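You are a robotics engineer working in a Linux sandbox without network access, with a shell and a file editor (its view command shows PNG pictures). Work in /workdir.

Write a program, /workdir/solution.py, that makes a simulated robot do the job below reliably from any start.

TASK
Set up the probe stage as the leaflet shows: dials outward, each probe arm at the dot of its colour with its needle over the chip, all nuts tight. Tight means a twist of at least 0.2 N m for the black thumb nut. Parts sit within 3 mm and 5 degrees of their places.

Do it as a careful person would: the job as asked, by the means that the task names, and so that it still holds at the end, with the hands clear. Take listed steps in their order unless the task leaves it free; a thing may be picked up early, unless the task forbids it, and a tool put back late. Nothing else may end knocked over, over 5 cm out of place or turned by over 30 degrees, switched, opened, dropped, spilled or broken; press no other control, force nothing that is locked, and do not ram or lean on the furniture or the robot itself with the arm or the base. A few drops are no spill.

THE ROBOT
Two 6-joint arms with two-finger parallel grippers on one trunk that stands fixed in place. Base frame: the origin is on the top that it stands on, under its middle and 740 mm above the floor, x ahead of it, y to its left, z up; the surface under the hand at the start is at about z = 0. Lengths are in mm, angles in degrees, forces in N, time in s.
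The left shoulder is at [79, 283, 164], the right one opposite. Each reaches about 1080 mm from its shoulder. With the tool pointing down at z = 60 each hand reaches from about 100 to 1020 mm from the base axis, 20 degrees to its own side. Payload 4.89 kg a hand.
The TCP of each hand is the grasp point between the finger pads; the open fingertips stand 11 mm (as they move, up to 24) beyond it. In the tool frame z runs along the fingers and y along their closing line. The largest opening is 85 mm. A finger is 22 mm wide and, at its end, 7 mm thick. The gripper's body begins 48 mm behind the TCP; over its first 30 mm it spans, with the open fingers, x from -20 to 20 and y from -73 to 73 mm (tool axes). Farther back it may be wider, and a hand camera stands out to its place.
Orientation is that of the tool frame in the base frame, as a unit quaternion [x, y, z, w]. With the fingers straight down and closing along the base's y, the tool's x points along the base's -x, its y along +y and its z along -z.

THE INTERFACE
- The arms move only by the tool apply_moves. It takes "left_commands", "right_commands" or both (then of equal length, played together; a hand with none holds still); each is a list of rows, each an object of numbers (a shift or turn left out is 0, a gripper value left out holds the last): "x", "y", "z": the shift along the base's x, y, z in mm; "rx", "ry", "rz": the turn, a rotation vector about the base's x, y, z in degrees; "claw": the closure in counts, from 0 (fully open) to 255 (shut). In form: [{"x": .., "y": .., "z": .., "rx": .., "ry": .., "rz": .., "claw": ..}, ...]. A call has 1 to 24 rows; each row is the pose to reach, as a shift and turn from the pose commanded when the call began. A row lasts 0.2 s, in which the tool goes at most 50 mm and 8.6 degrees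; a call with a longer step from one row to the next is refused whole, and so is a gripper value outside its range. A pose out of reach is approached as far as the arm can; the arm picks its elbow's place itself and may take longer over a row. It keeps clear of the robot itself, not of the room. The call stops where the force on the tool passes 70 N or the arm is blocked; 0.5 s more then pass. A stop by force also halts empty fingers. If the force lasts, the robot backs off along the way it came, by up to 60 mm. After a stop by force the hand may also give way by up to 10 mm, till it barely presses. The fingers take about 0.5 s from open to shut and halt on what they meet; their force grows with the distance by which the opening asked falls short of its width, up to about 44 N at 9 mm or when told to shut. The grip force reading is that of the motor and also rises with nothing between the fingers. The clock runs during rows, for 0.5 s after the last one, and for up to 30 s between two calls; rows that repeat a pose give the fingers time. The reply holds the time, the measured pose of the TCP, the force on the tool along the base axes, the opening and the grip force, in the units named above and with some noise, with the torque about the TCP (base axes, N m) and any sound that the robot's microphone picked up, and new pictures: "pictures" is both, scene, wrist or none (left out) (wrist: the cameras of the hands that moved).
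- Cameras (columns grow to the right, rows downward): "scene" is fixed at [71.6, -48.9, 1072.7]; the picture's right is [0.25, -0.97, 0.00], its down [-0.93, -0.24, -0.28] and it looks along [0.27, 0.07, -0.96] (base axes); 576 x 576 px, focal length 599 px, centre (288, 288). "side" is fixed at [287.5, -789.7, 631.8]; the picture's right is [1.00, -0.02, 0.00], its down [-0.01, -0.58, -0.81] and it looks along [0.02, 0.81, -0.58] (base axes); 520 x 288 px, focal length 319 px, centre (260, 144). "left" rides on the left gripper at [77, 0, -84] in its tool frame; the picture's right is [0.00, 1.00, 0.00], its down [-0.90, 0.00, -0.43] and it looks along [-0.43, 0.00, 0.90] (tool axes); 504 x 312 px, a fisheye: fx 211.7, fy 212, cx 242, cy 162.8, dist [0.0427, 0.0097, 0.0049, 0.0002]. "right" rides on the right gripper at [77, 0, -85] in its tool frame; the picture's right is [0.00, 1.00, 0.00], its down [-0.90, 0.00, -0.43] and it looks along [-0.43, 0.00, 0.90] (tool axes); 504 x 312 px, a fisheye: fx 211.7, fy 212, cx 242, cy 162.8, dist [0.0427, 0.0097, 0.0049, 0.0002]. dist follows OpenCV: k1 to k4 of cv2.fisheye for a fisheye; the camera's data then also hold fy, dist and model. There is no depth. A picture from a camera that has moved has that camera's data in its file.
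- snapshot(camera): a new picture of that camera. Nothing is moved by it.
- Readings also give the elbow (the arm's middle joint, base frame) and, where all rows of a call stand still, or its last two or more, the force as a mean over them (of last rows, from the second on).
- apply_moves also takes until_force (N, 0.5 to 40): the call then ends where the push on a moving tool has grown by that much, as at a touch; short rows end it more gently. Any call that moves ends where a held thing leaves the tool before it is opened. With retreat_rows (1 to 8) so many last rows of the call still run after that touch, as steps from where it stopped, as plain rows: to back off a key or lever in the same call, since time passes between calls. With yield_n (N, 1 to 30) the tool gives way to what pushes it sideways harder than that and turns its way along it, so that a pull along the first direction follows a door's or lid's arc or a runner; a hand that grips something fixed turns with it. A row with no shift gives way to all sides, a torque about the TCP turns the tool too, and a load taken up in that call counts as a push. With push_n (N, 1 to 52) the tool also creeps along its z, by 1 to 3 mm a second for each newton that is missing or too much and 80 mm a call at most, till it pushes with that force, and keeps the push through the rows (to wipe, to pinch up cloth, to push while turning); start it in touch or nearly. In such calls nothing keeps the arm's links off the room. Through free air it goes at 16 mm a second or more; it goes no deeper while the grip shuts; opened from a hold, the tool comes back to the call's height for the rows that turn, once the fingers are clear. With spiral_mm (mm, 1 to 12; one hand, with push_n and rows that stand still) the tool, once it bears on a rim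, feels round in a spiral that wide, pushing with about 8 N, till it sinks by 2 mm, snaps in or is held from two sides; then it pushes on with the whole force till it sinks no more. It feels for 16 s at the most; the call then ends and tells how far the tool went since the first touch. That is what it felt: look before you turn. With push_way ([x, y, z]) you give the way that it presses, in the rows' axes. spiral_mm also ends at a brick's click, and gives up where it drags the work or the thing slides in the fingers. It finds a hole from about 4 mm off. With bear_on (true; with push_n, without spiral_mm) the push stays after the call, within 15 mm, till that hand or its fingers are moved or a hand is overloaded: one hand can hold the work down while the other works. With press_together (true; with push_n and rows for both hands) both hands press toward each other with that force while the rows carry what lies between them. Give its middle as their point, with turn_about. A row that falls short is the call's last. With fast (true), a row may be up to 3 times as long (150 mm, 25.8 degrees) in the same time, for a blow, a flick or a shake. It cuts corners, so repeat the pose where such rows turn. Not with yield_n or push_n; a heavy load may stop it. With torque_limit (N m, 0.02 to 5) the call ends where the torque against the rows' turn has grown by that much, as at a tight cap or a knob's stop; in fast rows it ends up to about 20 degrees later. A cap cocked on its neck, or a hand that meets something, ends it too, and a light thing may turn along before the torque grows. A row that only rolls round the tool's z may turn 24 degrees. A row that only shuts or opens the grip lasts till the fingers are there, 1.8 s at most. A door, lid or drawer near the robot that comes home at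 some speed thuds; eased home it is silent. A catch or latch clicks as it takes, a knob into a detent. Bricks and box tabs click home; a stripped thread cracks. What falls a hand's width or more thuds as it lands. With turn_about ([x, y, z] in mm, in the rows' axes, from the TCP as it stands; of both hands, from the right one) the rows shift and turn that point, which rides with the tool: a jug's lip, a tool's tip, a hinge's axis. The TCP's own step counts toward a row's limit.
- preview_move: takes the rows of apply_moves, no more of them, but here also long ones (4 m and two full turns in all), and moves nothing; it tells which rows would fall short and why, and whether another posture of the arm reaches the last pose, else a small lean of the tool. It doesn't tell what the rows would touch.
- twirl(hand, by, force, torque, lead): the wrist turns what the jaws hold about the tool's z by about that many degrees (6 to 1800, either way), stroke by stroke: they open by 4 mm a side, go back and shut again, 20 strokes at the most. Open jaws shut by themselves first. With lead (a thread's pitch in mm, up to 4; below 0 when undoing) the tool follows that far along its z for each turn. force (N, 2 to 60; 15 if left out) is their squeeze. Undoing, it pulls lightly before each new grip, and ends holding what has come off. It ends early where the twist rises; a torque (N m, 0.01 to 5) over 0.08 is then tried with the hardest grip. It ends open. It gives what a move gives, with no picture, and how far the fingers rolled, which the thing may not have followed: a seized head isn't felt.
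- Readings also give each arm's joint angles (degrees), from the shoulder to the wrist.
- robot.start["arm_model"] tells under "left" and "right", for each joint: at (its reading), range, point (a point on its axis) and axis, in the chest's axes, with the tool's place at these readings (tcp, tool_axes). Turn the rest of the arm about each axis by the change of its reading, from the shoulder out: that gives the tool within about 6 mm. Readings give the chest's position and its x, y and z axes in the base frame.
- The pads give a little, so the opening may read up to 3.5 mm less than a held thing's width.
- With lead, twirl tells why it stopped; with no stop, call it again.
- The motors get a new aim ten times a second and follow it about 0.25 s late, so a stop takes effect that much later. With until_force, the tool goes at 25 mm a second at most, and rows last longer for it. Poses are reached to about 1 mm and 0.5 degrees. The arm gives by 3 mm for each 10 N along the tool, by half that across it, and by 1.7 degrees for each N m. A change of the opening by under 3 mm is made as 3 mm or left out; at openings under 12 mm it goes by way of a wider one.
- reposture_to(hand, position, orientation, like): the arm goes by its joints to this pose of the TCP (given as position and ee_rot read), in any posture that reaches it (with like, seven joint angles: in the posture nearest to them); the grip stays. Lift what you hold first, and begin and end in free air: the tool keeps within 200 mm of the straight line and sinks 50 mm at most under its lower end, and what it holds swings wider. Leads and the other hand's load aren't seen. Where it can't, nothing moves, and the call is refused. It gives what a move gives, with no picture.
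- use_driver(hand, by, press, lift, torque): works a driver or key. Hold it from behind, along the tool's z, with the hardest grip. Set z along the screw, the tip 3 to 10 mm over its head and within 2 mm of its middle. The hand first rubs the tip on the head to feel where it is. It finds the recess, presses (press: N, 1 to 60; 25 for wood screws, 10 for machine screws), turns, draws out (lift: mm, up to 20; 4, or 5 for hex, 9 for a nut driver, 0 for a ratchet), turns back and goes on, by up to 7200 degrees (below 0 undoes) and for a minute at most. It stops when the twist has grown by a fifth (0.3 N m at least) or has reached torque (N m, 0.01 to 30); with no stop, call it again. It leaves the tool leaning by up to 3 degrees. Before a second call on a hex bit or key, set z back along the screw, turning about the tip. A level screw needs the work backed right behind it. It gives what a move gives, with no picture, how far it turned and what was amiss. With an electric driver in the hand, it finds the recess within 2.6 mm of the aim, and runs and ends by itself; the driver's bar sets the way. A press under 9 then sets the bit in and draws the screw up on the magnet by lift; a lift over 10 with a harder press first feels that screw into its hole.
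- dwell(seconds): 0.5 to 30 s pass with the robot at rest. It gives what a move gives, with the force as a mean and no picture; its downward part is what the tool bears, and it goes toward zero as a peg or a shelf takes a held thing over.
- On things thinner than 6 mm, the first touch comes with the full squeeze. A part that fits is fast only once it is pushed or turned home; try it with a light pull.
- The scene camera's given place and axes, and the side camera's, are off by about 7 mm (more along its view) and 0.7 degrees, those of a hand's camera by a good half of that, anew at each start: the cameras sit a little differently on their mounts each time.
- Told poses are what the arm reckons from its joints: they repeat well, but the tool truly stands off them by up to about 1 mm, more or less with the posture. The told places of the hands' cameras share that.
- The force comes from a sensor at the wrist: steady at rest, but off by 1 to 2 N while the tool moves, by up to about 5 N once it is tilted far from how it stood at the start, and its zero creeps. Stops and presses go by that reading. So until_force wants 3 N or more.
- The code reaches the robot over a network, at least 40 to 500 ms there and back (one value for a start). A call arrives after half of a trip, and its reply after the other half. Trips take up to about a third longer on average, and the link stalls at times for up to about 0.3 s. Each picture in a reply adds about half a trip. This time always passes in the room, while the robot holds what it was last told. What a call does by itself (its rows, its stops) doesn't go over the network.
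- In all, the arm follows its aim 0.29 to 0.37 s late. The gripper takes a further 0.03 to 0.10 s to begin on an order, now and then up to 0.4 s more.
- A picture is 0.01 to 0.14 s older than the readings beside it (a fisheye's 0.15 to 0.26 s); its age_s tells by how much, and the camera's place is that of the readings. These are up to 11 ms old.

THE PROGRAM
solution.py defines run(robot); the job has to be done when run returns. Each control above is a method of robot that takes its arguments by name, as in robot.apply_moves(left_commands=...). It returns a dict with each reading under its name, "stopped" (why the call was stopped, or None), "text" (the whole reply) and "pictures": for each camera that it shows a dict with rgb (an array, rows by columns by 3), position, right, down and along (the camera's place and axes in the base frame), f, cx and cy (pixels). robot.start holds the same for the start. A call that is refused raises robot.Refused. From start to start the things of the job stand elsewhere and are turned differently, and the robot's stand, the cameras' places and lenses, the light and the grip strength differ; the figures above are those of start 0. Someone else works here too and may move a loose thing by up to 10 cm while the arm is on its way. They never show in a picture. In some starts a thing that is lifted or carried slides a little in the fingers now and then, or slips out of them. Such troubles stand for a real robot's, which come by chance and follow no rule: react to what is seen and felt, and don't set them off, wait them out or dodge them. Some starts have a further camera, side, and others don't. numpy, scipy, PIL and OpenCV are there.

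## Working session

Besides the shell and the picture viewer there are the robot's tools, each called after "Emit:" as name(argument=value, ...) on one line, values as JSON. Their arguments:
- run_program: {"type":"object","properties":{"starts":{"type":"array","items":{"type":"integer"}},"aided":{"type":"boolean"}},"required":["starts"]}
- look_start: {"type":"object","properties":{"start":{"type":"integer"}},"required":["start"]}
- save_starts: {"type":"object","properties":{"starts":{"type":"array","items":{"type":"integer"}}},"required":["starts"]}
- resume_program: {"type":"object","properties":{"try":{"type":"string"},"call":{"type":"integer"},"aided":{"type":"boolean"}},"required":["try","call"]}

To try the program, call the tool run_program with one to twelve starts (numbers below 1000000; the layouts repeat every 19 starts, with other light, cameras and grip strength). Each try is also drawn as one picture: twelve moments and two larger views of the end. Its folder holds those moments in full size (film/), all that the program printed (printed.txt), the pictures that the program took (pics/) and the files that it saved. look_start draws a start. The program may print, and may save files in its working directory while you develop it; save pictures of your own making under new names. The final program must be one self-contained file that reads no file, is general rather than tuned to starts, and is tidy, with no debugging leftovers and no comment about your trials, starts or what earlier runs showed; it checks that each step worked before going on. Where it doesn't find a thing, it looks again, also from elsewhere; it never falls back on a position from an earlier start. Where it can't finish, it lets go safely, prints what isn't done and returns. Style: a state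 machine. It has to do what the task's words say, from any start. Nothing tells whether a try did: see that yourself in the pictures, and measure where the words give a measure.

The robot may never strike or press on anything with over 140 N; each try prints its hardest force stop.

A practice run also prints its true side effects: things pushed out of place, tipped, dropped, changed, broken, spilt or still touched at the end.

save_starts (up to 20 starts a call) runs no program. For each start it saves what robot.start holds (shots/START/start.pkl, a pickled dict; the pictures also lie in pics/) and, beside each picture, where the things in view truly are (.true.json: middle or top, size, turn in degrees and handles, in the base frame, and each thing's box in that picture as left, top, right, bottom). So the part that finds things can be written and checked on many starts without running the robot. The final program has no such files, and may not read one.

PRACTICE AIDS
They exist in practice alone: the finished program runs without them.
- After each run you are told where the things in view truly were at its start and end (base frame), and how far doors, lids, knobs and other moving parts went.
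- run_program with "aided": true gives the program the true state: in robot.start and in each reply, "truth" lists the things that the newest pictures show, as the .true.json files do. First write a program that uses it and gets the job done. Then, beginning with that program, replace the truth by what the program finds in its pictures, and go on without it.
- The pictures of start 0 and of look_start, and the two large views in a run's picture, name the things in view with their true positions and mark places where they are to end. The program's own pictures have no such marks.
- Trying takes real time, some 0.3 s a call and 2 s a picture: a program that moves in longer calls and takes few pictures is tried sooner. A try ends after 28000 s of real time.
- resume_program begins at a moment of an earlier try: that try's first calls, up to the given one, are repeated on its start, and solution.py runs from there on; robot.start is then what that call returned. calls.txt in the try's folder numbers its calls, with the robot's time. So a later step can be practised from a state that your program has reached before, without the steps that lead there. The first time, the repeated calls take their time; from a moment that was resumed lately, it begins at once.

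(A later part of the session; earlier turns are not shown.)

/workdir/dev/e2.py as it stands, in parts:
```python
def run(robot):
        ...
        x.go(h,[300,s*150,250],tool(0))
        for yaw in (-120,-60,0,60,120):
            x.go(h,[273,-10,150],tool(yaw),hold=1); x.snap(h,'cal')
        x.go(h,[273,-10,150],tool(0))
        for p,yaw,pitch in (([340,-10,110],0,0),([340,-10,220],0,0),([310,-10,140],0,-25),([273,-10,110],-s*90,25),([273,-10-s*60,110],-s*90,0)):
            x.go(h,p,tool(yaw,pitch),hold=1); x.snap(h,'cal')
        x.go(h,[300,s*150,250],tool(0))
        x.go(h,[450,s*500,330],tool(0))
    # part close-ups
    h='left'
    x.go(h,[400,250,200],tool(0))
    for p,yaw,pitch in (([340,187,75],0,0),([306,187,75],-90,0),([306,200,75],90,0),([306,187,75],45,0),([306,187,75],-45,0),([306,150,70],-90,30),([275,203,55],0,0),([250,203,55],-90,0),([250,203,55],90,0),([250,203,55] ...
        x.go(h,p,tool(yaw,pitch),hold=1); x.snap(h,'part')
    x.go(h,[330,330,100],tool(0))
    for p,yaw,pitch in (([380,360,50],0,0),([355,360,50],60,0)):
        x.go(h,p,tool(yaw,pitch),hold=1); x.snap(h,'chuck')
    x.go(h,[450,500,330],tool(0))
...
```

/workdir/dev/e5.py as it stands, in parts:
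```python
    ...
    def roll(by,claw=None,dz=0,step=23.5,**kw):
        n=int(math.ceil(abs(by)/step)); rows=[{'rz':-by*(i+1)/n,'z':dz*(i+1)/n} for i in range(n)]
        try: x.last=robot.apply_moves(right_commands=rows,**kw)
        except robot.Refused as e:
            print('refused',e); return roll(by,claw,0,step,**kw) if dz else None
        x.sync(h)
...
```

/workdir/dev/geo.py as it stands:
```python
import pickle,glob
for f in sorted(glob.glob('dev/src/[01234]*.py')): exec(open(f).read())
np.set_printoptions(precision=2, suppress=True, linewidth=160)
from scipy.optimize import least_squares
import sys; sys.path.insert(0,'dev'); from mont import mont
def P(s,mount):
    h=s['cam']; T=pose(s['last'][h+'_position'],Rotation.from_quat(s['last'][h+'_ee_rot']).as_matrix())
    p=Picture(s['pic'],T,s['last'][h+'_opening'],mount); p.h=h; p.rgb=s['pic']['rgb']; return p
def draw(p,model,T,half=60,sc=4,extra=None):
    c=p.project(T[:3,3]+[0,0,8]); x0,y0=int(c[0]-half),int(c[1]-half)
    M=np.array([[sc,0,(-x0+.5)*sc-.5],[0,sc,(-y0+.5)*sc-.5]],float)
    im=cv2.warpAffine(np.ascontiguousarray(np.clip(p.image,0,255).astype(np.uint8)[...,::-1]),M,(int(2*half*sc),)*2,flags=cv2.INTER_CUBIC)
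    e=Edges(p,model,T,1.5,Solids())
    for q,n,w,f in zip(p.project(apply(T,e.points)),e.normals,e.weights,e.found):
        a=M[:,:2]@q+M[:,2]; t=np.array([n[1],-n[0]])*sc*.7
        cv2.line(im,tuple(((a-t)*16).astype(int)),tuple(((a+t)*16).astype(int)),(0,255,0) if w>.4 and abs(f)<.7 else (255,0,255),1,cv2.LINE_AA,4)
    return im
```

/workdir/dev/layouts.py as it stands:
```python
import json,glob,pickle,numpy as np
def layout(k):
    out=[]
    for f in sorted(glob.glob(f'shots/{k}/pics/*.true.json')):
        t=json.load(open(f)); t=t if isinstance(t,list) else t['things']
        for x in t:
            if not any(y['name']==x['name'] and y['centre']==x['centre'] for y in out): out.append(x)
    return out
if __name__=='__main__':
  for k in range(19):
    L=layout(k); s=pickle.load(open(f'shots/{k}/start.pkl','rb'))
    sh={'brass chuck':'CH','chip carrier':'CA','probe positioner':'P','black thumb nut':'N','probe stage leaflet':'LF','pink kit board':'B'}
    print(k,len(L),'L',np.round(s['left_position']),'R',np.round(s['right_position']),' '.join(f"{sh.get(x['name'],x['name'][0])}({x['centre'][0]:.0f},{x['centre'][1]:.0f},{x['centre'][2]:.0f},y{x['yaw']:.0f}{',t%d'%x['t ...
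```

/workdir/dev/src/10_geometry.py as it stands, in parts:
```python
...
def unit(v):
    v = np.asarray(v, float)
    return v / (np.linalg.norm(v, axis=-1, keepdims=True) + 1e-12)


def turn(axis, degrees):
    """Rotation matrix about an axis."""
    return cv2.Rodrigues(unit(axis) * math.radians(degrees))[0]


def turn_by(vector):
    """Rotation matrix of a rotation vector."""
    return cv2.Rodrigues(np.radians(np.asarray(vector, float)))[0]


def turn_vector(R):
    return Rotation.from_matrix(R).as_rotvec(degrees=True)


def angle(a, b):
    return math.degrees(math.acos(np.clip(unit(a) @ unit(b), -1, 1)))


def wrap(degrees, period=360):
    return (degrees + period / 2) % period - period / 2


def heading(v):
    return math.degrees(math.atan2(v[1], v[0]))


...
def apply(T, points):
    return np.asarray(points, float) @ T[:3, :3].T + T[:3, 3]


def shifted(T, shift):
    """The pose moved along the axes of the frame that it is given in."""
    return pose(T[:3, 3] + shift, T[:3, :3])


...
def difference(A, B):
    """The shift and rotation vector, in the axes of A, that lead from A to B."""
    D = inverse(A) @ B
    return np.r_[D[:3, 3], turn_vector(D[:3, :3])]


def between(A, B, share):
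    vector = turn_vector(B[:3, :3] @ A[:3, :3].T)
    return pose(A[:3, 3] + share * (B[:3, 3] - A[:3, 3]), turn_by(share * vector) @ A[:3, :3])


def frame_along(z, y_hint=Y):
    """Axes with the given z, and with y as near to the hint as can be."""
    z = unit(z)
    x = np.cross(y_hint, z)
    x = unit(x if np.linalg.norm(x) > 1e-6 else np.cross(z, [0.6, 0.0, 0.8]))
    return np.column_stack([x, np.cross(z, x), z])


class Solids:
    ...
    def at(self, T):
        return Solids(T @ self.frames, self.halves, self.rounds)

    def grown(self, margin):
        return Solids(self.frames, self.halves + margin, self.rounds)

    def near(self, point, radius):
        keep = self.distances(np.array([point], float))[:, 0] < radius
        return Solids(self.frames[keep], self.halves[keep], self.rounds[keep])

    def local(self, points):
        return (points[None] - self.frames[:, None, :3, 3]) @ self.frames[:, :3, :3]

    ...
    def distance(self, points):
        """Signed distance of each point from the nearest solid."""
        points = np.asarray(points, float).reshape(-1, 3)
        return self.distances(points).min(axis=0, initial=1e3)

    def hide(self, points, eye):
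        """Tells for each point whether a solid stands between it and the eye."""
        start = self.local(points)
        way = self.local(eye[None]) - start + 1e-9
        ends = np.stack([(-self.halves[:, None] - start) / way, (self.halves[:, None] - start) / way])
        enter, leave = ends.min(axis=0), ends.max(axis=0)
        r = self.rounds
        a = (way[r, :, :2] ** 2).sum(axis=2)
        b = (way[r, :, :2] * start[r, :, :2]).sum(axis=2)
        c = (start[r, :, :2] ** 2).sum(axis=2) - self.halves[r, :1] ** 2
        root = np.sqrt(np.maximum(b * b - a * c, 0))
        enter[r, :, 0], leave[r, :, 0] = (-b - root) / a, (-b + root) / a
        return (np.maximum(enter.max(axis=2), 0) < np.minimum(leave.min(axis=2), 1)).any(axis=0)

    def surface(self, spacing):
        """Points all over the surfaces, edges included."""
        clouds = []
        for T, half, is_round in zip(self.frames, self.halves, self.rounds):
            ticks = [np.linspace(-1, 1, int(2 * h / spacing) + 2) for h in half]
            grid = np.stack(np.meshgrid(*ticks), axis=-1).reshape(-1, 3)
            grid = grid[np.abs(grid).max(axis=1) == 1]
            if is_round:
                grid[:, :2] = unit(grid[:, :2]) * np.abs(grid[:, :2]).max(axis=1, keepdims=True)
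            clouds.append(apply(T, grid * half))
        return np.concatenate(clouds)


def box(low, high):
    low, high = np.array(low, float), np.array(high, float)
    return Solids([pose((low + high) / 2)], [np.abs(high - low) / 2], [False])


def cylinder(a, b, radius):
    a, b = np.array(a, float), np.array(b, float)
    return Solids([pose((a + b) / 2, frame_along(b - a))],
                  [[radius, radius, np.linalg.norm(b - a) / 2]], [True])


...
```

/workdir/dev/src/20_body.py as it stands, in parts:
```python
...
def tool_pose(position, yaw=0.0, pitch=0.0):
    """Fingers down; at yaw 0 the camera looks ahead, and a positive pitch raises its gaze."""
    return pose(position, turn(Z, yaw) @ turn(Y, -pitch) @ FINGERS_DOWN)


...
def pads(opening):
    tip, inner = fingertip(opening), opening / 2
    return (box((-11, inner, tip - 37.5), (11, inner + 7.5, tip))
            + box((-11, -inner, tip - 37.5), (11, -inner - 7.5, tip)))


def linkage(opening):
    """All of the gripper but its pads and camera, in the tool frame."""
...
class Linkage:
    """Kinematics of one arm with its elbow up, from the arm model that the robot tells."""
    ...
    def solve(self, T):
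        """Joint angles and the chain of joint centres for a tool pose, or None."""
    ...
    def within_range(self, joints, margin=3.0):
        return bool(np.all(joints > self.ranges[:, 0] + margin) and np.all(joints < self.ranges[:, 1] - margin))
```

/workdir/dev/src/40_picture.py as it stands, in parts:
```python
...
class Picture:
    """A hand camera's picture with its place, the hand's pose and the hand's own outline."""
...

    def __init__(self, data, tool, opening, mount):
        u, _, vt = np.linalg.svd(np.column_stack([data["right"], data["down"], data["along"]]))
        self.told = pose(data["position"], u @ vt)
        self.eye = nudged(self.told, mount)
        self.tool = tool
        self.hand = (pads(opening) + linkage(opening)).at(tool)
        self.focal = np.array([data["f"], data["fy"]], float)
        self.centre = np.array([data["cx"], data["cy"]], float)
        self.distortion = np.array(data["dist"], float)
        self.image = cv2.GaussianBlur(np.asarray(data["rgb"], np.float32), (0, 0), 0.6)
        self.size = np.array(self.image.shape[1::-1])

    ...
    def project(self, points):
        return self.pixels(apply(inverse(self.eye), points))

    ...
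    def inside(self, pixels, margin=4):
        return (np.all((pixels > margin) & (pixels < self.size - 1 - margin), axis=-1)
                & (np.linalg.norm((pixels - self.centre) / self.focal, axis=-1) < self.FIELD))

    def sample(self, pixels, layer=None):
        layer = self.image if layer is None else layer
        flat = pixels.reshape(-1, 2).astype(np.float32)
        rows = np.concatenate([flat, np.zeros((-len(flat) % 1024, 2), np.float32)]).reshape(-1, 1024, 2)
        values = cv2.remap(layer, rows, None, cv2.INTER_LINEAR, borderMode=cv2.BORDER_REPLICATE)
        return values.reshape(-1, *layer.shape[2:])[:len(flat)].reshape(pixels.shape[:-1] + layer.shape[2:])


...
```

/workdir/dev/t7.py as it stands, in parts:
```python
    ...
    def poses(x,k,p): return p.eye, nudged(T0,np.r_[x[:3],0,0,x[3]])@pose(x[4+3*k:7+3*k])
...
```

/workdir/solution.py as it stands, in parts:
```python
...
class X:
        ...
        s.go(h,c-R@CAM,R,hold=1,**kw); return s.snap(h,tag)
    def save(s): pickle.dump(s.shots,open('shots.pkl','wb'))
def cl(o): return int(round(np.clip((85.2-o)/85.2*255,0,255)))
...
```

View /workdir/v/a.png

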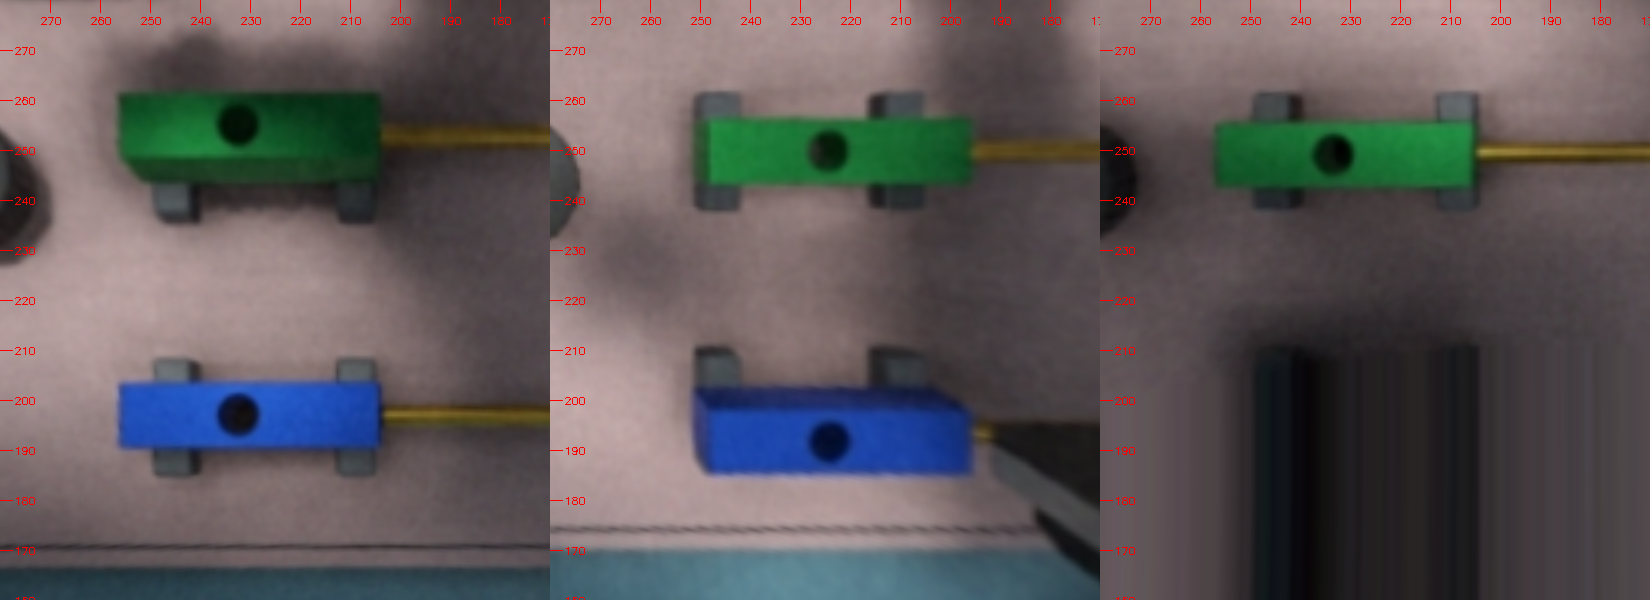

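```bash
cd /workdir; cat > dev/src/30_model.py <<'E'
# --------------------------------------------------------------------------------------
# Shape models: solids with their colours, and edges
# --------------------------------------------------------------------------------------

RED, BLUE, YELLOW, GREEN, BLACK, PALE = range(6)
COLOUR_NAMES = {RED: "red", BLUE: "blue", YELLOW: "yellow", GREEN: "green"}


def line(a, b, darker=(0, 0, 0), piece=4.0):
    """Edge pieces as rows of point, half tangent and the way to the darker side, if known."""
    a, b = np.array(a, float), np.array(b, float)
    n = max(1, round(np.linalg.norm(b - a) / piece))
    points = a + (np.arange(n)[:, None] + 0.5) / n * (b - a)
    return np.hstack([points, np.tile((b - a) / (2 * n), (n, 1)), np.tile(darker, (n, 1))])


def loop(corners, dark=0, piece=4.0):
    """A polygon's edges; dark is 1 where it is darker inside and -1 where it is brighter."""
    corners = np.array(corners, float)
    return np.vstack([line(a, b, dark * unit(corners.mean(axis=0) - (a + b) / 2), piece)
                      for a, b in zip(corners, np.roll(corners, -1, axis=0))])


def rectangle(x0, x1, y0, y1, z):
    return [(x0, y0, z), (x1, y0, z), (x1, y1, z), (x0, y1, z)]


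def circle(centre, radius, count, axis=Z):
    turns = np.arange(count) * 2 * np.pi / count
    return centre + radius * np.column_stack([np.cos(turns), np.sin(turns)]) @ frame_along(axis)[:, :2].T


def ring(centre, radius, dark=0, axis=Z):
    count = int(np.clip(radius * 1.6, 12, 40))
    out = circle(np.zeros(3), 1.0, count, axis)
    return np.hstack([centre + radius * out, np.cross(axis, out) * np.pi * radius / count, -dark * out])


def moved_edges(edges, T):
    return np.hstack([apply(T, edges[:, :3]), edges[:, 3:6] @ T[:3, :3].T, edges[:, 6:] @ T[:3, :3].T])


class Model:
    """A rigid thing: its solids, its sharp edges and its round sides (a, b, radius, dark)."""

    def __init__(self, solids, edges, barrels=()):
        self.solids, self.edges, self.barrels = solids, np.vstack(edges), barrels
        self.core = solids.grown(-0.12)

    def outline(self, eye):
        """The edge pieces that an eye in the model's frame sees."""
        edges = [self.edges]
        for a, b, radius, dark in self.barrels:
            a, b = np.array(a, float), np.array(b, float)
            side = unit(np.cross(b - a, eye - a))
            edges += [line(a + s * radius * side, b + s * radius * side, -dark * s * side) for s in (1, -1)]
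        edges = np.vstack(edges)
        return np.split(edges[~self.core.hide(edges[:, :3], eye)], 3, axis=1)


E
cat > dev/src/35_kit.py <<'E'
# --------------------------------------------------------------------------------------
# The kit. A part's frame lies at the foot of its bore, with x pointing outward
# --------------------------------------------------------------------------------------

BOARD_TOP, PLATE_TOP, STUD_TOP = 8.0, 26.0, 80.0
STATIONS = (58.0, 122.0, -122.0, -58.0)
STUD_RADIUS, DOT_RADIUS = 82.0, 122.0


def station_frame(direction, height=0.0):
    return pose(R=turn(Z, direction)) @ pose((STUD_RADIUS, 0, height))


def stage_model():
    """The base plate, in a frame on the table under its centre pin."""
    z = PLATE_TOP
    solids = box((-94.5, -129.5, 0), (94.5, 129.5, z)) + cylinder((0, 0, z), (0, 0, z + 8), 5)
    edges = [loop(rectangle(-94.1, 94.1, -129, 129, z), 0, 8), ring((0, 0, z + 8), 4.2),
             loop(rectangle(-89.3, -76.7, -25, 25, z), -1)]
    barrels = []
    for direction in STATIONS:
        T = station_frame(direction)
        fittings = cylinder((0, 0, z), (0, 0, STUD_TOP - 1), 3)
        marks = [ring((DOT_RADIUS - STUD_RADIUS, 0, z), 7, -1), ring((0, 0, STUD_TOP), 2)]
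        for end in (1, -1):
            outer, inner, short, top = 26.3 * end, 23.6 * end, 16.3 * end, z + 7
            fittings += box((outer, -18.3, z), (inner, 18.3, top))
            marks += [line((outer, -18.3, top), (outer, 18.3, top), end * X),
                      line((inner, -15.6, top), (inner, 15.6, top))]
            for side in (1, -1):
                fittings += box((outer, 18.3 * side, z), (short, 15.6 * side, top))
                marks.append(line((outer, 18.3 * side, top), (short, 18.3 * side, top), side * Y, 5))
        solids += fittings.at(T)
        edges.append(moved_edges(np.vstack(marks), T))
        barrels.append((apply(T, (0, 0, 64)), apply(T, (0, 0, 76)), 3, 0))
    return Model(solids, edges, barrels)


def board_solids():
    """The kit board with the rests for the probe arms, in the stage's frame."""
    solids = box((-108, -380, -10), (212, 380, BOARD_TOP))
    for x, y in itertools.product((-23, -76), (-256, -220, 220, 256)):
        solids += box((x - 12, y - 4, 0), (x + 12, y + 4, 16))
    return solids


STAGE = stage_model()
BOARD = board_solids()
TABLE = box((-400, -1200, -100), (1200, 1200, 0))
BACK_WALL = box((705, -1200, 0), (900, 1200, 900))


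def leaflet_space(y0, y1):
    """The wedge that the leaflet takes up, leaning back behind the board."""
    slope = pose((489, 0, 0), turn(Y, 35))
    return box((0, y0, -20), (250, y1, 335)).at(slope)


E
cat > dev/src/50_motion.py <<'E'
# --------------------------------------------------------------------------------------
# Moving the arms
# --------------------------------------------------------------------------------------

class Setback(Exception):
    """A step that did not work out and that may be tried anew."""


def claw_for(opening):
    return int(round(np.clip(255 * (1 - opening / FULL_OPENING), 0, 255)))


def steps(A, B, length=45.0, degrees=8.0):
    """Poses along the straight way from A to B, without A."""
    d = difference(A, B)
    count = max(1, math.ceil(np.linalg.norm(d[:3]) / length), math.ceil(np.linalg.norm(d[3:]) / degrees))
    return [between(A, B, (i + 1) / count) for i in range(count)]


def lean_and_yaw(T):
    """Splits an orientation into a yaw with the fingers down and a lean that follows it."""
    lean = unit(np.cross(-Z, T[:3, 2])) * angle(-Z, T[:3, 2])
    return lean, heading(turn_by(-lean) @ -T[:3, 0])


def sphere_gap(a, b):
    """The smallest gap between two sets of spheres (x, y, z, radius)."""
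    distances = np.linalg.norm(a[:, None, :3] - b[None, :, :3], axis=2)
    return float((distances - a[:, 3:] - b[:, 3]).min())


class Posture:
    """An arm's joint angles at a tool pose, and spheres that enclose it."""

    COUNTS = (2, 5, 4, 10, 4, 11, 4, 4, 4)
    TRUNK, FOREARM = sum(COUNTS[:4]), sum(COUNTS[:6])
    HAND = np.array([[0, 0, -112, 42], [0, 30, -66, 30], [0, -30, -66, 30], [0, 0, -25, 32], [0, 0, 8, 20],
                     [80, 0, -99, 35], [50, 0, -122, 22]], float)

    def __init__(self, T, joints, links):
        self.joints = joints
        self.links = np.vstack([np.column_stack([np.linspace(a, b, count), np.full(count, radius)])
                                for (a, b, radius), count in zip(links, self.COUNTS)])
        self.hand = np.column_stack([apply(T, self.HAND[:, :3]), self.HAND[:, 3]])
        self.spheres = np.vstack([self.links, self.hand])


class Arm:
    """One arm with its gripper and camera."""

    SELF_GAP, ROOM_GAP = 12.0, 14.0
    MOST_BEND = 158.0
    PARK_FACINGS = (25, 55, 85, 115, 145, 0)

    def __init__(self, cell, hand):
        self.cell, self.hand = cell, hand
        start = cell.readings
        self.linkage = Linkage(hand, start["arm_model"][hand], np.array(start["chest position"], float))
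        self.mount = np.zeros(6)
        self.parks = [self.park_pose(SIDE[hand] * facing) for facing in self.PARK_FACINGS]

    @property
    def other(self):
        return self.cell.arms[OTHER[self.hand]]

    @property
    def pose(self):
        return pose(self.reading("position"), Rotation.from_quat(self.reading("ee_rot")).as_matrix())

    @property
    def opening(self):
        return float(self.reading("opening"))

    def reading(self, name):
        return self.cell.readings[f"{self.hand}_{name}"]

    def park_pose(self, facing):
        place = self.linkage.base * [1, 1, 0] + turn(Z, facing) @ [370, self.linkage.offsets[2], 330]
        return tool_pose(place, facing)

    def posture(self, T):
        solved = self.linkage.solve(T)
        return solved and Posture(T, *solved)

    def fits(self, T, other=None, margin=3.0):
        """The posture at a tool pose if that is in reach and clear of the robot and the room."""
        posture = self.posture(T)
        if (not posture or not self.linkage.within_range(posture.joints, margin)
                or posture.joints[2] > self.MOST_BEND or not 25 < posture.joints[4] < 155):
            return None
        far_end, moving = posture.spheres[Posture.FOREARM:], posture.links[sum(Posture.COUNTS[:3]):]
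        if (sphere_gap(far_end, posture.links[:Posture.TRUNK]) < self.SELF_GAP
                or sphere_gap(posture.hand, posture.links[Posture.TRUNK:Posture.FOREARM - 3]) < 0
                or (self.cell.room.distance(moving[:, :3]) - moving[:, 3]).min() < self.ROOM_GAP
                or (other is not None and sphere_gap(posture.spheres, other.spheres) < self.SELF_GAP)):
            return None
        return posture

    def sweeps(self, A, B):
        """Ways from A to B, straight and round the arm's base, with each way of turning the wrist."""
        base = self.linkage.base * [1, 1, 0]
        (lean_a, yaw_a), (lean_b, yaw_b) = lean_and_yaw(A), lean_and_yaw(B)
        a, b = A[:3, 3] - base, B[:3, 3] - base
        swing = wrap(heading(b) - SIDE[self.hand] * 20) - wrap(heading(a) - SIDE[self.hand] * 20)
        spins = wrap(yaw_b - yaw_a) + np.array([0, 360, -360])
        for curved, spin in itertools.product((False, True), sorted(spins, key=abs)):
            length = np.linalg.norm(b - a) * (1 + 0.6 * curved * abs(swing) / 180)
            count = max(1, math.ceil(length / 45), math.ceil(math.hypot(spin, *(lean_b - lean_a)) / 8))
            way = []
            for share in np.arange(1, count + 1) / count:
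                place = a + share * (b - a)
                if curved:
                    place = turn(Z, share * swing) @ (a + share * (turn(Z, -swing) @ b - a))
                R = turn_by(lean_a + share * (lean_b - lean_a)) @ turn(Z, yaw_a + share * spin) @ FINGERS_DOWN
                way.append(pose(base + place, R))
            yield way

    def is_free(self, way, start, other, points):
        """Tells whether the arm can follow these poses while the given points of the hand stay clear."""
        last = self.posture(start)
        for T in way:
            posture = self.fits(T, other, margin=1.0)
            if not posture or (last and np.abs(posture.joints - last.joints).max() > 45):
                return False
            if points is not None and self.cell.skyline.near(T[:3, 3], 230).distance(apply(T, points)).min() < 6:
                return False
            last = posture
        return True

    def route(self, goal, other, load=None, start=None):
        """A way up, across and down to the goal, or None."""
        start = self.pose if start is None else start
        points = np.vstack([TRAVEL_POINTS] + ([] if load is None else [load]))
        lowest = max(start[2, 3], goal[2, 3])
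        levels = [None, lowest] + [level for level in (150, 210, 280, 360, 440) if level > lowest + 10]
        for level in levels:
            A, B = (T if level is None else shifted(T, (level - T[2, 3]) * Z) for T in (start, goal))
            rise = steps(start, A) if A[2, 3] > start[2, 3] + 0.5 else []
            sink = steps(B, goal) if B[2, 3] > goal[2, 3] + 0.5 else []
            if not (self.is_free(rise, start, other, None) and self.is_free(sink, B, other, None)):
                continue
            for way in self.sweeps(A, B):
                if self.is_free(way, A, other, points):
                    return rise + way + sink
        return None

    def rows(self, way, opening=None):
        start, rows = self.pose, []
        for T in way:
            values = np.r_[T[:3, 3] - start[:3, 3], turn_vector(T[:3, :3] @ start[:3, :3].T)]
            rows.append(dict(zip(("x", "y", "z", "rx", "ry", "rz"), values.tolist())))
            if opening is not None:
                rows[-1]["claw"] = claw_for(opening)
        return {f"{self.hand}_commands": rows}

    def allows(self, way):
        """Asks the robot whether it would follow these poses."""
        picked = sorted(set(np.linspace(0, len(way) - 1, 24).round().astype(int)))
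        try:
            return "fall short" not in self.cell.robot.preview_move(**self.rows([way[i] for i in picked]))["text"]
        except self.cell.robot.Refused:
            return False

    def follow(self, way, opening=None, **options):
        """Runs through the poses; returns why the arm was stopped, or None."""
        while way:
            way = steps(self.pose, way[0], 48.0, 8.4) + way[1:]
            count = 24 if len(way) > 48 or len(way) <= 24 else (len(way) + 1) // 2
            stopped = self.cell.call("apply_moves", **self.rows(way[:count], opening), **options)
            if stopped:
                return stopped
            if np.linalg.norm(self.pose[:3, 3] - way[:count][-1][:3, 3]) > 12:
                return "the hand fell short of its aim"
            way = way[count:]
        return None

    def settle(self, goal):
        """Takes out what is left between the hand and its goal."""
        for _ in range(2):
            left = difference(self.pose, goal)
            if np.linalg.norm(left[:3]) < 0.4 and np.linalg.norm(left[3:]) < 0.4:
                return
            if self.follow([goal]):
                return

    def set_opening(self, opening):
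        return self.cell.call("apply_moves", **{f"{self.hand}_commands": [{"claw": claw_for(opening)}]})

    def travel(self, goal, load=None, opening=None, then=()):
        """Goes to a pose through free air; the other arm makes room for it and for the poses to come."""
        way = self.clear_way(goal, load, then)
        if way is None:
            raise Setback(f"no free way for the {self.hand} hand")
        stopped = self.follow(way + way[-1:], opening)
        if stopped:
            raise Setback(stopped)

    def clear_way(self, goal, load, then):
        other = self.other
        for retreat in (False, True):
            if retreat and not self.withdraw(load):
                return None
            for place in [other.pose] + sorted(other.parks, key=lambda T: np.linalg.norm(T - other.pose)):
                there = other.posture(place)
                if not all(self.fits(T, there, margin=1.0) for T in (goal, *then)):
                    continue
                way = self.route(goal, there, load)
                if way is None:
                    continue
                if np.linalg.norm(place - other.pose) > 5:
                    aside = other.route(place, self.posture(self.pose))
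                    if aside is None or not other.allows(aside) or other.follow(aside):
                        continue
                if self.allows(way + list(then)):
                    return way
        return None

    def withdraw(self, load=None):
        """Goes to the nearest parking place that it can get to."""
        for place in sorted(self.parks, key=lambda T: np.linalg.norm(T - self.pose)):
            way = self.route(place, self.other.posture(self.other.pose), load)
            if way and self.allows(way):
                return not self.follow(way)
        return False

    def picture(self):
        data = self.cell.robot.snapshot(camera=self.hand)["pictures"][self.hand]
        return Picture(data, self.pose, self.opening, self.mount)


TRAVEL_POINTS = (pads(FULL_OPENING) + pads(0.0) + linkage(FULL_OPENING) + CAMERA_CASE).surface(25.0)


E
sed -n 1,30p runs/004_start1/printed.txt | cut -c1-250; cat dev/e3.py
```

```text
clock: 5.8
left_position: [194.1, 800.0, 300.0]
left_ee_rot: [-0.5, 0.866, 0.0, -0.002]
left_force: [0.9, -0.6, -0.2]
left_ft_torque: [0.1, 0.11, -0.01]
left_opening: 85.1
left_gripper_force: 0.0
left_joint angles: [-89.9, -15.0, 0.0, 109.7, 94.6, 90.2, -29.9]
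left_elbow: [67.1, 310.0, 575.2]
right_position: [399.9, -200.5, 249.4]
right_ee_rot: [0.0, 1.0, 0.0, 0.0]
right_force: [-0.2, 0.0, 0.2]
right_ft_torque: [0.02, -0.03, 0.0]
right_opening: 85.1
right_gripper_force: 0.0
right_joint angles: [13.5, -13.7, 0.0, 116.3, 102.6, 90.0, 13.5]
right_elbow: [-40.1, -437.0, 577.1]
right joints allow a turn about the tool's z of: [160.0, -180.0]
chest position: [-0.1, 0.2, 164.2]
chest axes: [[1.0, -0.0001, 0.0], [0.0001, 1.0, 0.0], [0.0, 0.0, 1.0]]
first ([300, -300, 30], 0) 'every row is in reach'
{'stopped': None, 'text': 'every row is in reach', 'every row is in reach': '', 'pictures': {}}
own ([60, -286, 30], 0) "right hand would fall short: row 2 (row 2: the arm would meet the robot's body; short by 210.0 mm and 0.0 degrees; no clear posture reaches the last pose from here)"
own ([60, -286, 30], -90) "right hand would fall short: row 2 (row 2: the arm would meet the robot's body; short by 210.0 mm and 0.0 degrees; no clear posture reaches the last pose from here; it does with the tool turned by [0.0, -30.0, 0.0] degrees 
own ([60, -286, 30], 90) "right hand would fall short: row 2 (row 2: the arm would meet the robot's body; short by 210.0 mm and 0.0 degrees; no clear posture reaches the last pose from here; it does with the tool turned by [-30.0, 0.0, 0.0] degrees a
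own ([60, -286, 30], -170) "right hand would fall short: row 2 (row 2: the arm would meet the robot's body; short by 210.0 mm and 0.0 degrees; no clear posture reaches the last pose from here)"
mast ([0, 0, 30], 0) "right hand would fall short: row 2 (row 2: the arm would meet the robot's body; short by 108.0 mm and 0.0 degrees; no clear posture reaches the last pose from here)"
mast ([0, 0, 150], 0) "right hand would fall short: row 2 (row 2: the arm would meet the robot's body; short by 80.0 mm and 0.0 degrees; no clear posture reaches the last pose from here; it does with the tool turned by [-21.0, 21.0, 0.0] degrees abou
mast ([0, 0, 30], 90) "right hand would fall short: row 2 (row 2: the arm would meet the robot's body; short by 111.0 mm and 0.0 degrees; no clear posture reaches the last pose from here)"
mast ([0, 0, 150], 90) "right hand would fall short: row 2 (row 2: the arm would meet the robot's body; short by 73.0 mm and 0.0 degrees; no clear posture reaches the last pose from here)"
def run(robot):
    x=X(robot); t0=time.time()
    x.go('left',[194,800,300],tool(60)); x.go('right',[400,-200,250],tool(0))
    print(x.last['text'])
    out=[]
    def pv(h,way,tag):
        p0,R0=x.cmd[h]; rows=[]
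        for p,yaw in way:
            rows.append(dict(zip(('x','y','z','rx','ry','rz'),map(float,np.r_[np.array(p)-p0,0,0,yaw]))))
        o=robot.preview_move(**{h+'_commands':rows}); out.append((tag,way,o['text'])); print(tag,way[-1],repr(o['text'])); return o
    o=pv('right',[([300,-300,30],0)],'first'); print({k:v for k,v in o.items() if k!='truth'})
    # own base
    for yaw in (0,-90,90,-170):
        pv('right',[([400,-286,30],yaw),([60,-286,30],yaw)],'own')
    # mast
    for yaw in (0,90,170):
        for z in (30,150):
            pv('right',[([250,0,z],yaw),([0,0,z],yaw)],'mast')
    for yaw in (0,90):
        pv('right',[([200,-200,30],yaw),([10,-200,30],yaw),([10,0,30],yaw)],'mast side')
    # other base
    for yaw in (0,60,120):
        pv('right',[([100,150,200],yaw),([60,200,30],yaw),([60,420,30],yaw)],'other')
    x.go('left',[450,400,250],tool(0))
    for yaw in (0,90):
        pv('right',[([450,100,250],yaw),([450,400,250],yaw)],'hand')
    print(time.time()-t0, x.last['clock'])
```

```bash
cd /workdir; python3 - <<'E'
import re
s=open('dev/src/10_geometry.py').read()
old=s[s.index("    def hide(self, points, eye):"):s.index("    def surface(self, spacing):")]
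new='''    def depths(self, eye, rays):
        """How far each ray runs from the eye before it meets a solid."""
        start, way = self.local(eye[None]), rays @ self.frames[:, :3, :3] + 1e-9
        near, far = (-self.halves[:, None] - start) / way, (self.halves[:, None] - start) / way
        enter, leave = np.minimum(near, far), np.maximum(near, far)
        r = self.rounds
        a = (way[r, :, :2] ** 2).sum(axis=2)
        b = (way[r, :, :2] * start[r, :, :2]).sum(axis=2)
        c = (start[r, :, :2] ** 2).sum(axis=2) - self.halves[r, :1] ** 2
        root = np.sqrt(np.maximum(b * b - a * c, 0))
        enter[r, :, :2], leave[r, :, :2] = ((-b - root) / a)[..., None], ((-b + root) / a)[..., None]
        enter = np.maximum(enter.max(axis=2), 0)
        return np.where(enter < leave.min(axis=2), enter, np.inf).min(axis=0, initial=np.inf)

    def hide(self, points, eye):
        """Tells for each point whether a solid stands between it and the eye."""
        return self.depths(eye, unit(points - eye)) < np.linalg.norm(points - eye, axis=1)

'''
s=s.replace(old,new)
s=s.replace('''def box(low, high):''','''def sphere_depths(spheres, eye, rays):
    """How far each ray runs from the eye before it meets one of the spheres (x, y, z, radius)."""
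    centres = spheres[:, :3] - eye
    along = rays @ centres.T
    chord = along ** 2 - (centres ** 2).sum(axis=1) + spheres[:, 3] ** 2
    return np.where((chord > 0) & (along > 0), along - np.sqrt(np.abs(chord)), np.inf).min(axis=1)


def box(low, high):''')
open('dev/src/10_geometry.py','w').write(s)

s=open('dev/src/40_picture.py').read()
s=s.replace("def __init__(self, data, tool, opening, mount):","def __init__(self, data, tool, opening, mount, spheres):")
s=s.replace("        self.tool = tool\n","        self.tool, self.spheres = tool, spheres\n")
s=s.replace('''    def sample(self, pixels, layer=None):''','''    def shows(self, points, solids=MAST, margin=12):
        """Tells for each point whether it is in the picture with none of the robot before it."""
        eye = self.eye[:3, 3]
        return (self.inside(self.project(points), margin) & ~(self.hand + solids).hide(points, eye)
                & (sphere_depths(self.spheres, eye, unit(points - eye)) > np.linalg.norm(points - eye, axis=1)))

    def sample(self, pixels, layer=None):''')
open('dev/src/40_picture.py','w').write(s)

s=open('dev/src/50_motion.py').read()
old=s[s.index("    def picture(self):"):s.index("TRAVEL_POINTS = (")]
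new='''    def blinds(self, posture):
        """The spheres of both arms that may stand before this arm's camera."""
        return np.vstack([posture.links[:Posture.FOREARM], self.other.posture(self.other.pose).spheres])

    def picture(self):
        data = self.cell.robot.snapshot(camera=self.hand)["pictures"][self.hand]
        return Picture(data, self.pose, self.opening, self.mount, self.blinds(self.posture(self.pose)))

    def viewpoints(self, target, distance):
        """Tool poses from which the camera sees the target, with what each costs."""
        here = self.pose
        for tilt, yaw in itertools.product((15, 35, 50), range(0, 360, 30)):
            sight = turn(Z, yaw) @ turn(Y, -tilt) @ -Z
            T = tool_pose((0, 0, 0), yaw, tilt - 15)
            T = shifted(T, target - distance * sight - apply(T, LENS))
            posture = self.fits(T, margin=10.0)
            if not posture or self.cell.skyline.near(T[:3, 3], 230).distance(apply(T, TRAVEL_POINTS)).min() < 12:
                continue
            eye = apply(T, LENS)
            patch = target + np.vstack([circle(np.zeros(3), 20, 4), np.zeros(3)])
            rays = unit(patch - eye)
            own = np.minimum(sphere_depths(posture.links[:Posture.FOREARM], eye, rays), MAST.depths(eye, rays))
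            if own.min() < distance - 25:
                continue
            blocked = sphere_depths(self.blinds(posture), eye, rays).min() < distance - 25
            turning = np.abs(posture.joints - self.posture(here).joints).max()
            yield np.linalg.norm(T[:3, 3] - here[:3, 3]) + 3 * turning + 8 * tilt + 250 * blocked, T


'''
s=s.replace(old,new)
open('dev/src/50_motion.py','w').write(s)
E
sed -i 's/p=Picture(s\[.pic.\],T,s\[.last.\]\[h+._opening.\],mount)/p=Picture(s["pic"],T,s["last"][h+"_opening"],mount,np.array([[0,0,-999,1.]]))/' dev/geo.py
cat > dev/collect.py <<'E'
import pickle, time
np.set_printoptions(precision=1, suppress=True, linewidth=160)
class Cell:
    def __init__(self, robot):
        self.robot, self.readings = robot, robot.start
        self.arms = {hand: Arm(self, hand) for hand in HANDS}
        self.room = MAST + BACK_WALL + leaflet_space(-420, 420) + box((-400, -1200, -100), (1200, 1200, 40))
        self.skyline = MAST + BACK_WALL + leaflet_space(-420, 420) + box((-400, -1200, -100), (1200, 1200, 85))
        self.shots=[]; self.truth={}
    def call(self, name, **arguments):
        reply = getattr(self.robot, name)(**arguments)
        self.readings = {**self.readings, **reply}
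        if reply['stopped']: print('stopped',reply['stopped'])
        return reply["stopped"]
    def snap(self, arm, tag):
        o=self.robot.snapshot(camera=arm.hand); d=o['pictures'][arm.hand]
        sp=arm.blinds(arm.posture(arm.pose))
        self.shots.append(dict(tag=tag,hand=arm.hand,data=d,tool=arm.pose,opening=arm.opening,spheres=sp,truth=o.get('truth'),clock=self.readings['clock']))
        return Picture(d,arm.pose,arm.opening,arm.mount,sp)
    def look_at(self, target, distance, arm, tag, avoid=()):
        options=[(cost+(0 if a is arm else 500),i,a,T) for a in self.arms.values() for i,(cost,T) in enumerate(a.viewpoints(target,distance))
                 if all(angle(apply(T,LENS)-target,p.eye[:3,3]-target)>22 for p in avoid)]
        for cost,_,a,T in sorted(options,key=lambda o:o[0])[:6]:
            try: a.travel(T, opening=FULL_OPENING)
            except Setback as e:
                print('setback',e); continue
            return a,self.snap(a,tag)
        print('no view of',target); return arm,None
def run(robot):
    t0=time.time(); c=Cell(robot)
    L,R=c.arms['left'],c.arms['right']
    for a in (L,R):
        if a.pose[2,3]<335: a.follow(steps(a.pose,shifted(a.pose,(340-a.pose[2,3])*Z)))
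    L.travel(tool_pose((290,60,300))); p=c.snap(L,'first')
    tr=c.shots[-1]['truth']; st=[t for t in tr if t['name']=='pink kit board'][0]['centre']; S=pose((st[0]-52,st[1],0))
    c.skyline=MAST+BACK_WALL+leaflet_space(-420,420)+box((-400,-1200,-100),(1200,1200,45))+STAGE.solids.at(S)
    pics=[]; 
    for arm in (L,R):
        f=heading(S[:3,3]-arm.linkage.base)+SIDE[arm.hand]*15
        for d,yaw,z in (((0,0),-100,135),((0,0),0,135),((0,0),100,135),((0,SIDE[arm.hand]*110),60,230)):
            arm.travel(tool_pose(S[:3,3]+[*d,z],f+yaw*SIDE[arm.hand])); pics.append(c.snap(arm,'cal'))
        spots=np.array([(x,S[1,3]+SIDE[arm.hand]*y,15.) for y in (90,230,380) for x in ((450,320,180,40) if y!=230 else (40,180,320,450))])
        spots=spots[[ (STAGE.solids.at(S)+MAST).distance(s)[0]>10 and all(np.linalg.norm((s-a.linkage.base)[:2])>110 for a in (L,R)) for s in spots]]
        for s in spots:
            for k in range(2):
                good=[p for p in pics if p.shows(s[None],MAST+STAGE.solids.at(S))[0] and np.linalg.norm(p.eye[:3,3]-s)<400 and angle(p.eye[:3,3]-s,Z)<48]
                if len(good)>=2: break
                a,p=c.look_at(s,300,arm,'survey',good)
                if p: pics.append(p)
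        print(arm.hand,'pictures',len(pics),c.readings['clock'],time.time()-t0)
    things={}
    for s in c.shots:
        for t in s['truth'] or []:
            if t['size'][0]<100 and not any(u['name']==t['name'] and np.linalg.norm(np.subtract(u['centre'],t['centre']))<12 for u in things.values()): things[len(things)]=t
    rng=np.random.default_rng(int(abs(robot.start['left_position'][0])))
    ts=[t for t in things.values() if t['tilt']>4 or rng.random()<.3]
    print(len(things),'things',len(ts),'close-ups')
    arm=R
    for t in sorted(ts,key=lambda t:t['centre'][1]):
        s=np.array(t['centre'],float)
        top=t['foot_top_z'][1]
        c.skyline=MAST+BACK_WALL+leaflet_space(-420,420)+box((-400,-1200,-100),(1200,1200,42))+STAGE.solids.at(S)
        done=False
        for a in (arm,arm.other):
            for yaw in sorted([t['yaw'],t['yaw']+180],key=lambda y:abs(wrap(y-lean_and_yaw(a.pose)[1]))):
                hi,lo=tool_pose((s[0],s[1],150),yaw),tool_pose((s[0],s[1],max(top,30)+45),yaw)
                if not (a.fits(hi) and a.fits(lo)) or c.skyline.distance(apply(lo,TRAVEL_POINTS)).min()<3: continue
                try: a.travel(hi,opening=50,then=[lo])
                except Setback as e:
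                    print(t['name'],e); continue
                c.snap(a,'hi '+t['name']); a.follow(steps(hi,lo)+[lo]); c.snap(a,'lo '+t['name']); a.follow(steps(lo,hi)); arm=a; done=True; break
            if done: break
        if not done:
            arm,p=c.look_at(s,190,arm,'hi '+t['name'])
            if p: arm,p=c.look_at(s,190,arm,'lo '+t['name'],[p])
    pickle.dump(c.shots,open('shots.pkl','wb'))
    print('done',len(c.shots),c.readings['clock'],time.time()-t0)
E
cat > dev/mock.py <<'E'
import pickle,glob,sys,time
sys.path.insert(0,'dev')
from layouts import layout
class Mock:
    class Refused(Exception): pass
    def __init__(s,k):
        s.k=k; s.start=pickle.load(open(f'shots/{k}/start.pkl','rb')); s.r={k:v for k,v in s.start.items() if k not in('pictures','arm_model')}; s.n=0; s.previews=0
        s.truth=layout(k)
        if not any('board' in t['name'] for t in s.truth): s.truth.append(dict(name='pink kit board',centre=[325,-10,8],size=[760,320,16]))
    def apply_moves(s,**kw):
        for h in HANDS:
            rows=kw.get(h+'_commands')
            if not rows: continue
            assert len(rows)<=24
            prev=np.eye(4)
            for r in rows:
                T=pose([r.get(a,0) for a in 'xyz'],turn_by([r.get(a,0) for a in('rx','ry','rz')])); d=difference(prev,T); prev=T
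                assert np.linalg.norm(d[:3])<=50 and np.linalg.norm(d[3:])<=(24 if np.hypot(*d[3:5])<.5 and np.linalg.norm(d[:3])<1 else 8.6),d
                if 'claw' in r: s.r[h+'_opening']=85.2*(1-r['claw']/255)
            s.r[h+'_position']=np.array(s.r[h+'_position'])+T[:3,3]
            s.r[h+'_ee_rot']=Rotation.from_matrix(T[:3,:3]@Rotation.from_quat(s.r[h+'_ee_rot']).as_matrix()).as_quat()
            s.r['clock']+=.2*len(rows)+.8
        s.n+=1; return dict(s.r)
    def preview_move(s,**kw): s.previews+=1; return dict(text='every row is in reach')
    def snapshot(s,camera):
        T=pose(s.r[camera+'_position'],Rotation.from_quat(s.r[camera+'_ee_rot']).as_matrix()); d=dict(s.start['pictures'][camera])
        d.update(position=apply(T,LENS),right=T[:3,1],down=T[:3,:3]@[-.903,0,-.429],along=T[:3,:3]@[-.429,0,.903])
        return dict(pictures={camera:d},truth=s.truth,stopped=None)
E
cat dev/src/[0-5]*.py dev/collect.py > solution.py; mkdir -p /tmp/m; cat > /tmp/m/t.py <<'E'
exec(open('solution.py').read().replace("open('shots.pkl'","open('/tmp/m/shots.pkl'")); exec(open('dev/mock.py').read())
for k in map(int,sys.argv[1:]):
    m=Mock(k); run(m); print(k,m.n,m.previews)
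E
python3 /tmp/m/t.py 0 6 7
```

```text
left pictures 11 35.800000000000004 0.6347110271453857
right pictures 21 64.60000000000001 1.1826536655426025
14 things 5 close-ups
done 32 97.20000000000003 1.3209640979766846
0 41 29
left pictures 11 38.800000000000004 0.5816166400909424
right pictures 21 66.2 1.1389307975769043
14 things 6 close-ups
probe positioner no free way for the right hand
done 34 117.20000000000003 1.3577194213867188
6 47 31
left pictures 10 31.8 0.5580544471740723
right pictures 20 65.4 1.0963876247406006
14 things 3 close-ups
done 27 94.60000000000002 1.3286092281341553
7 33 27
```

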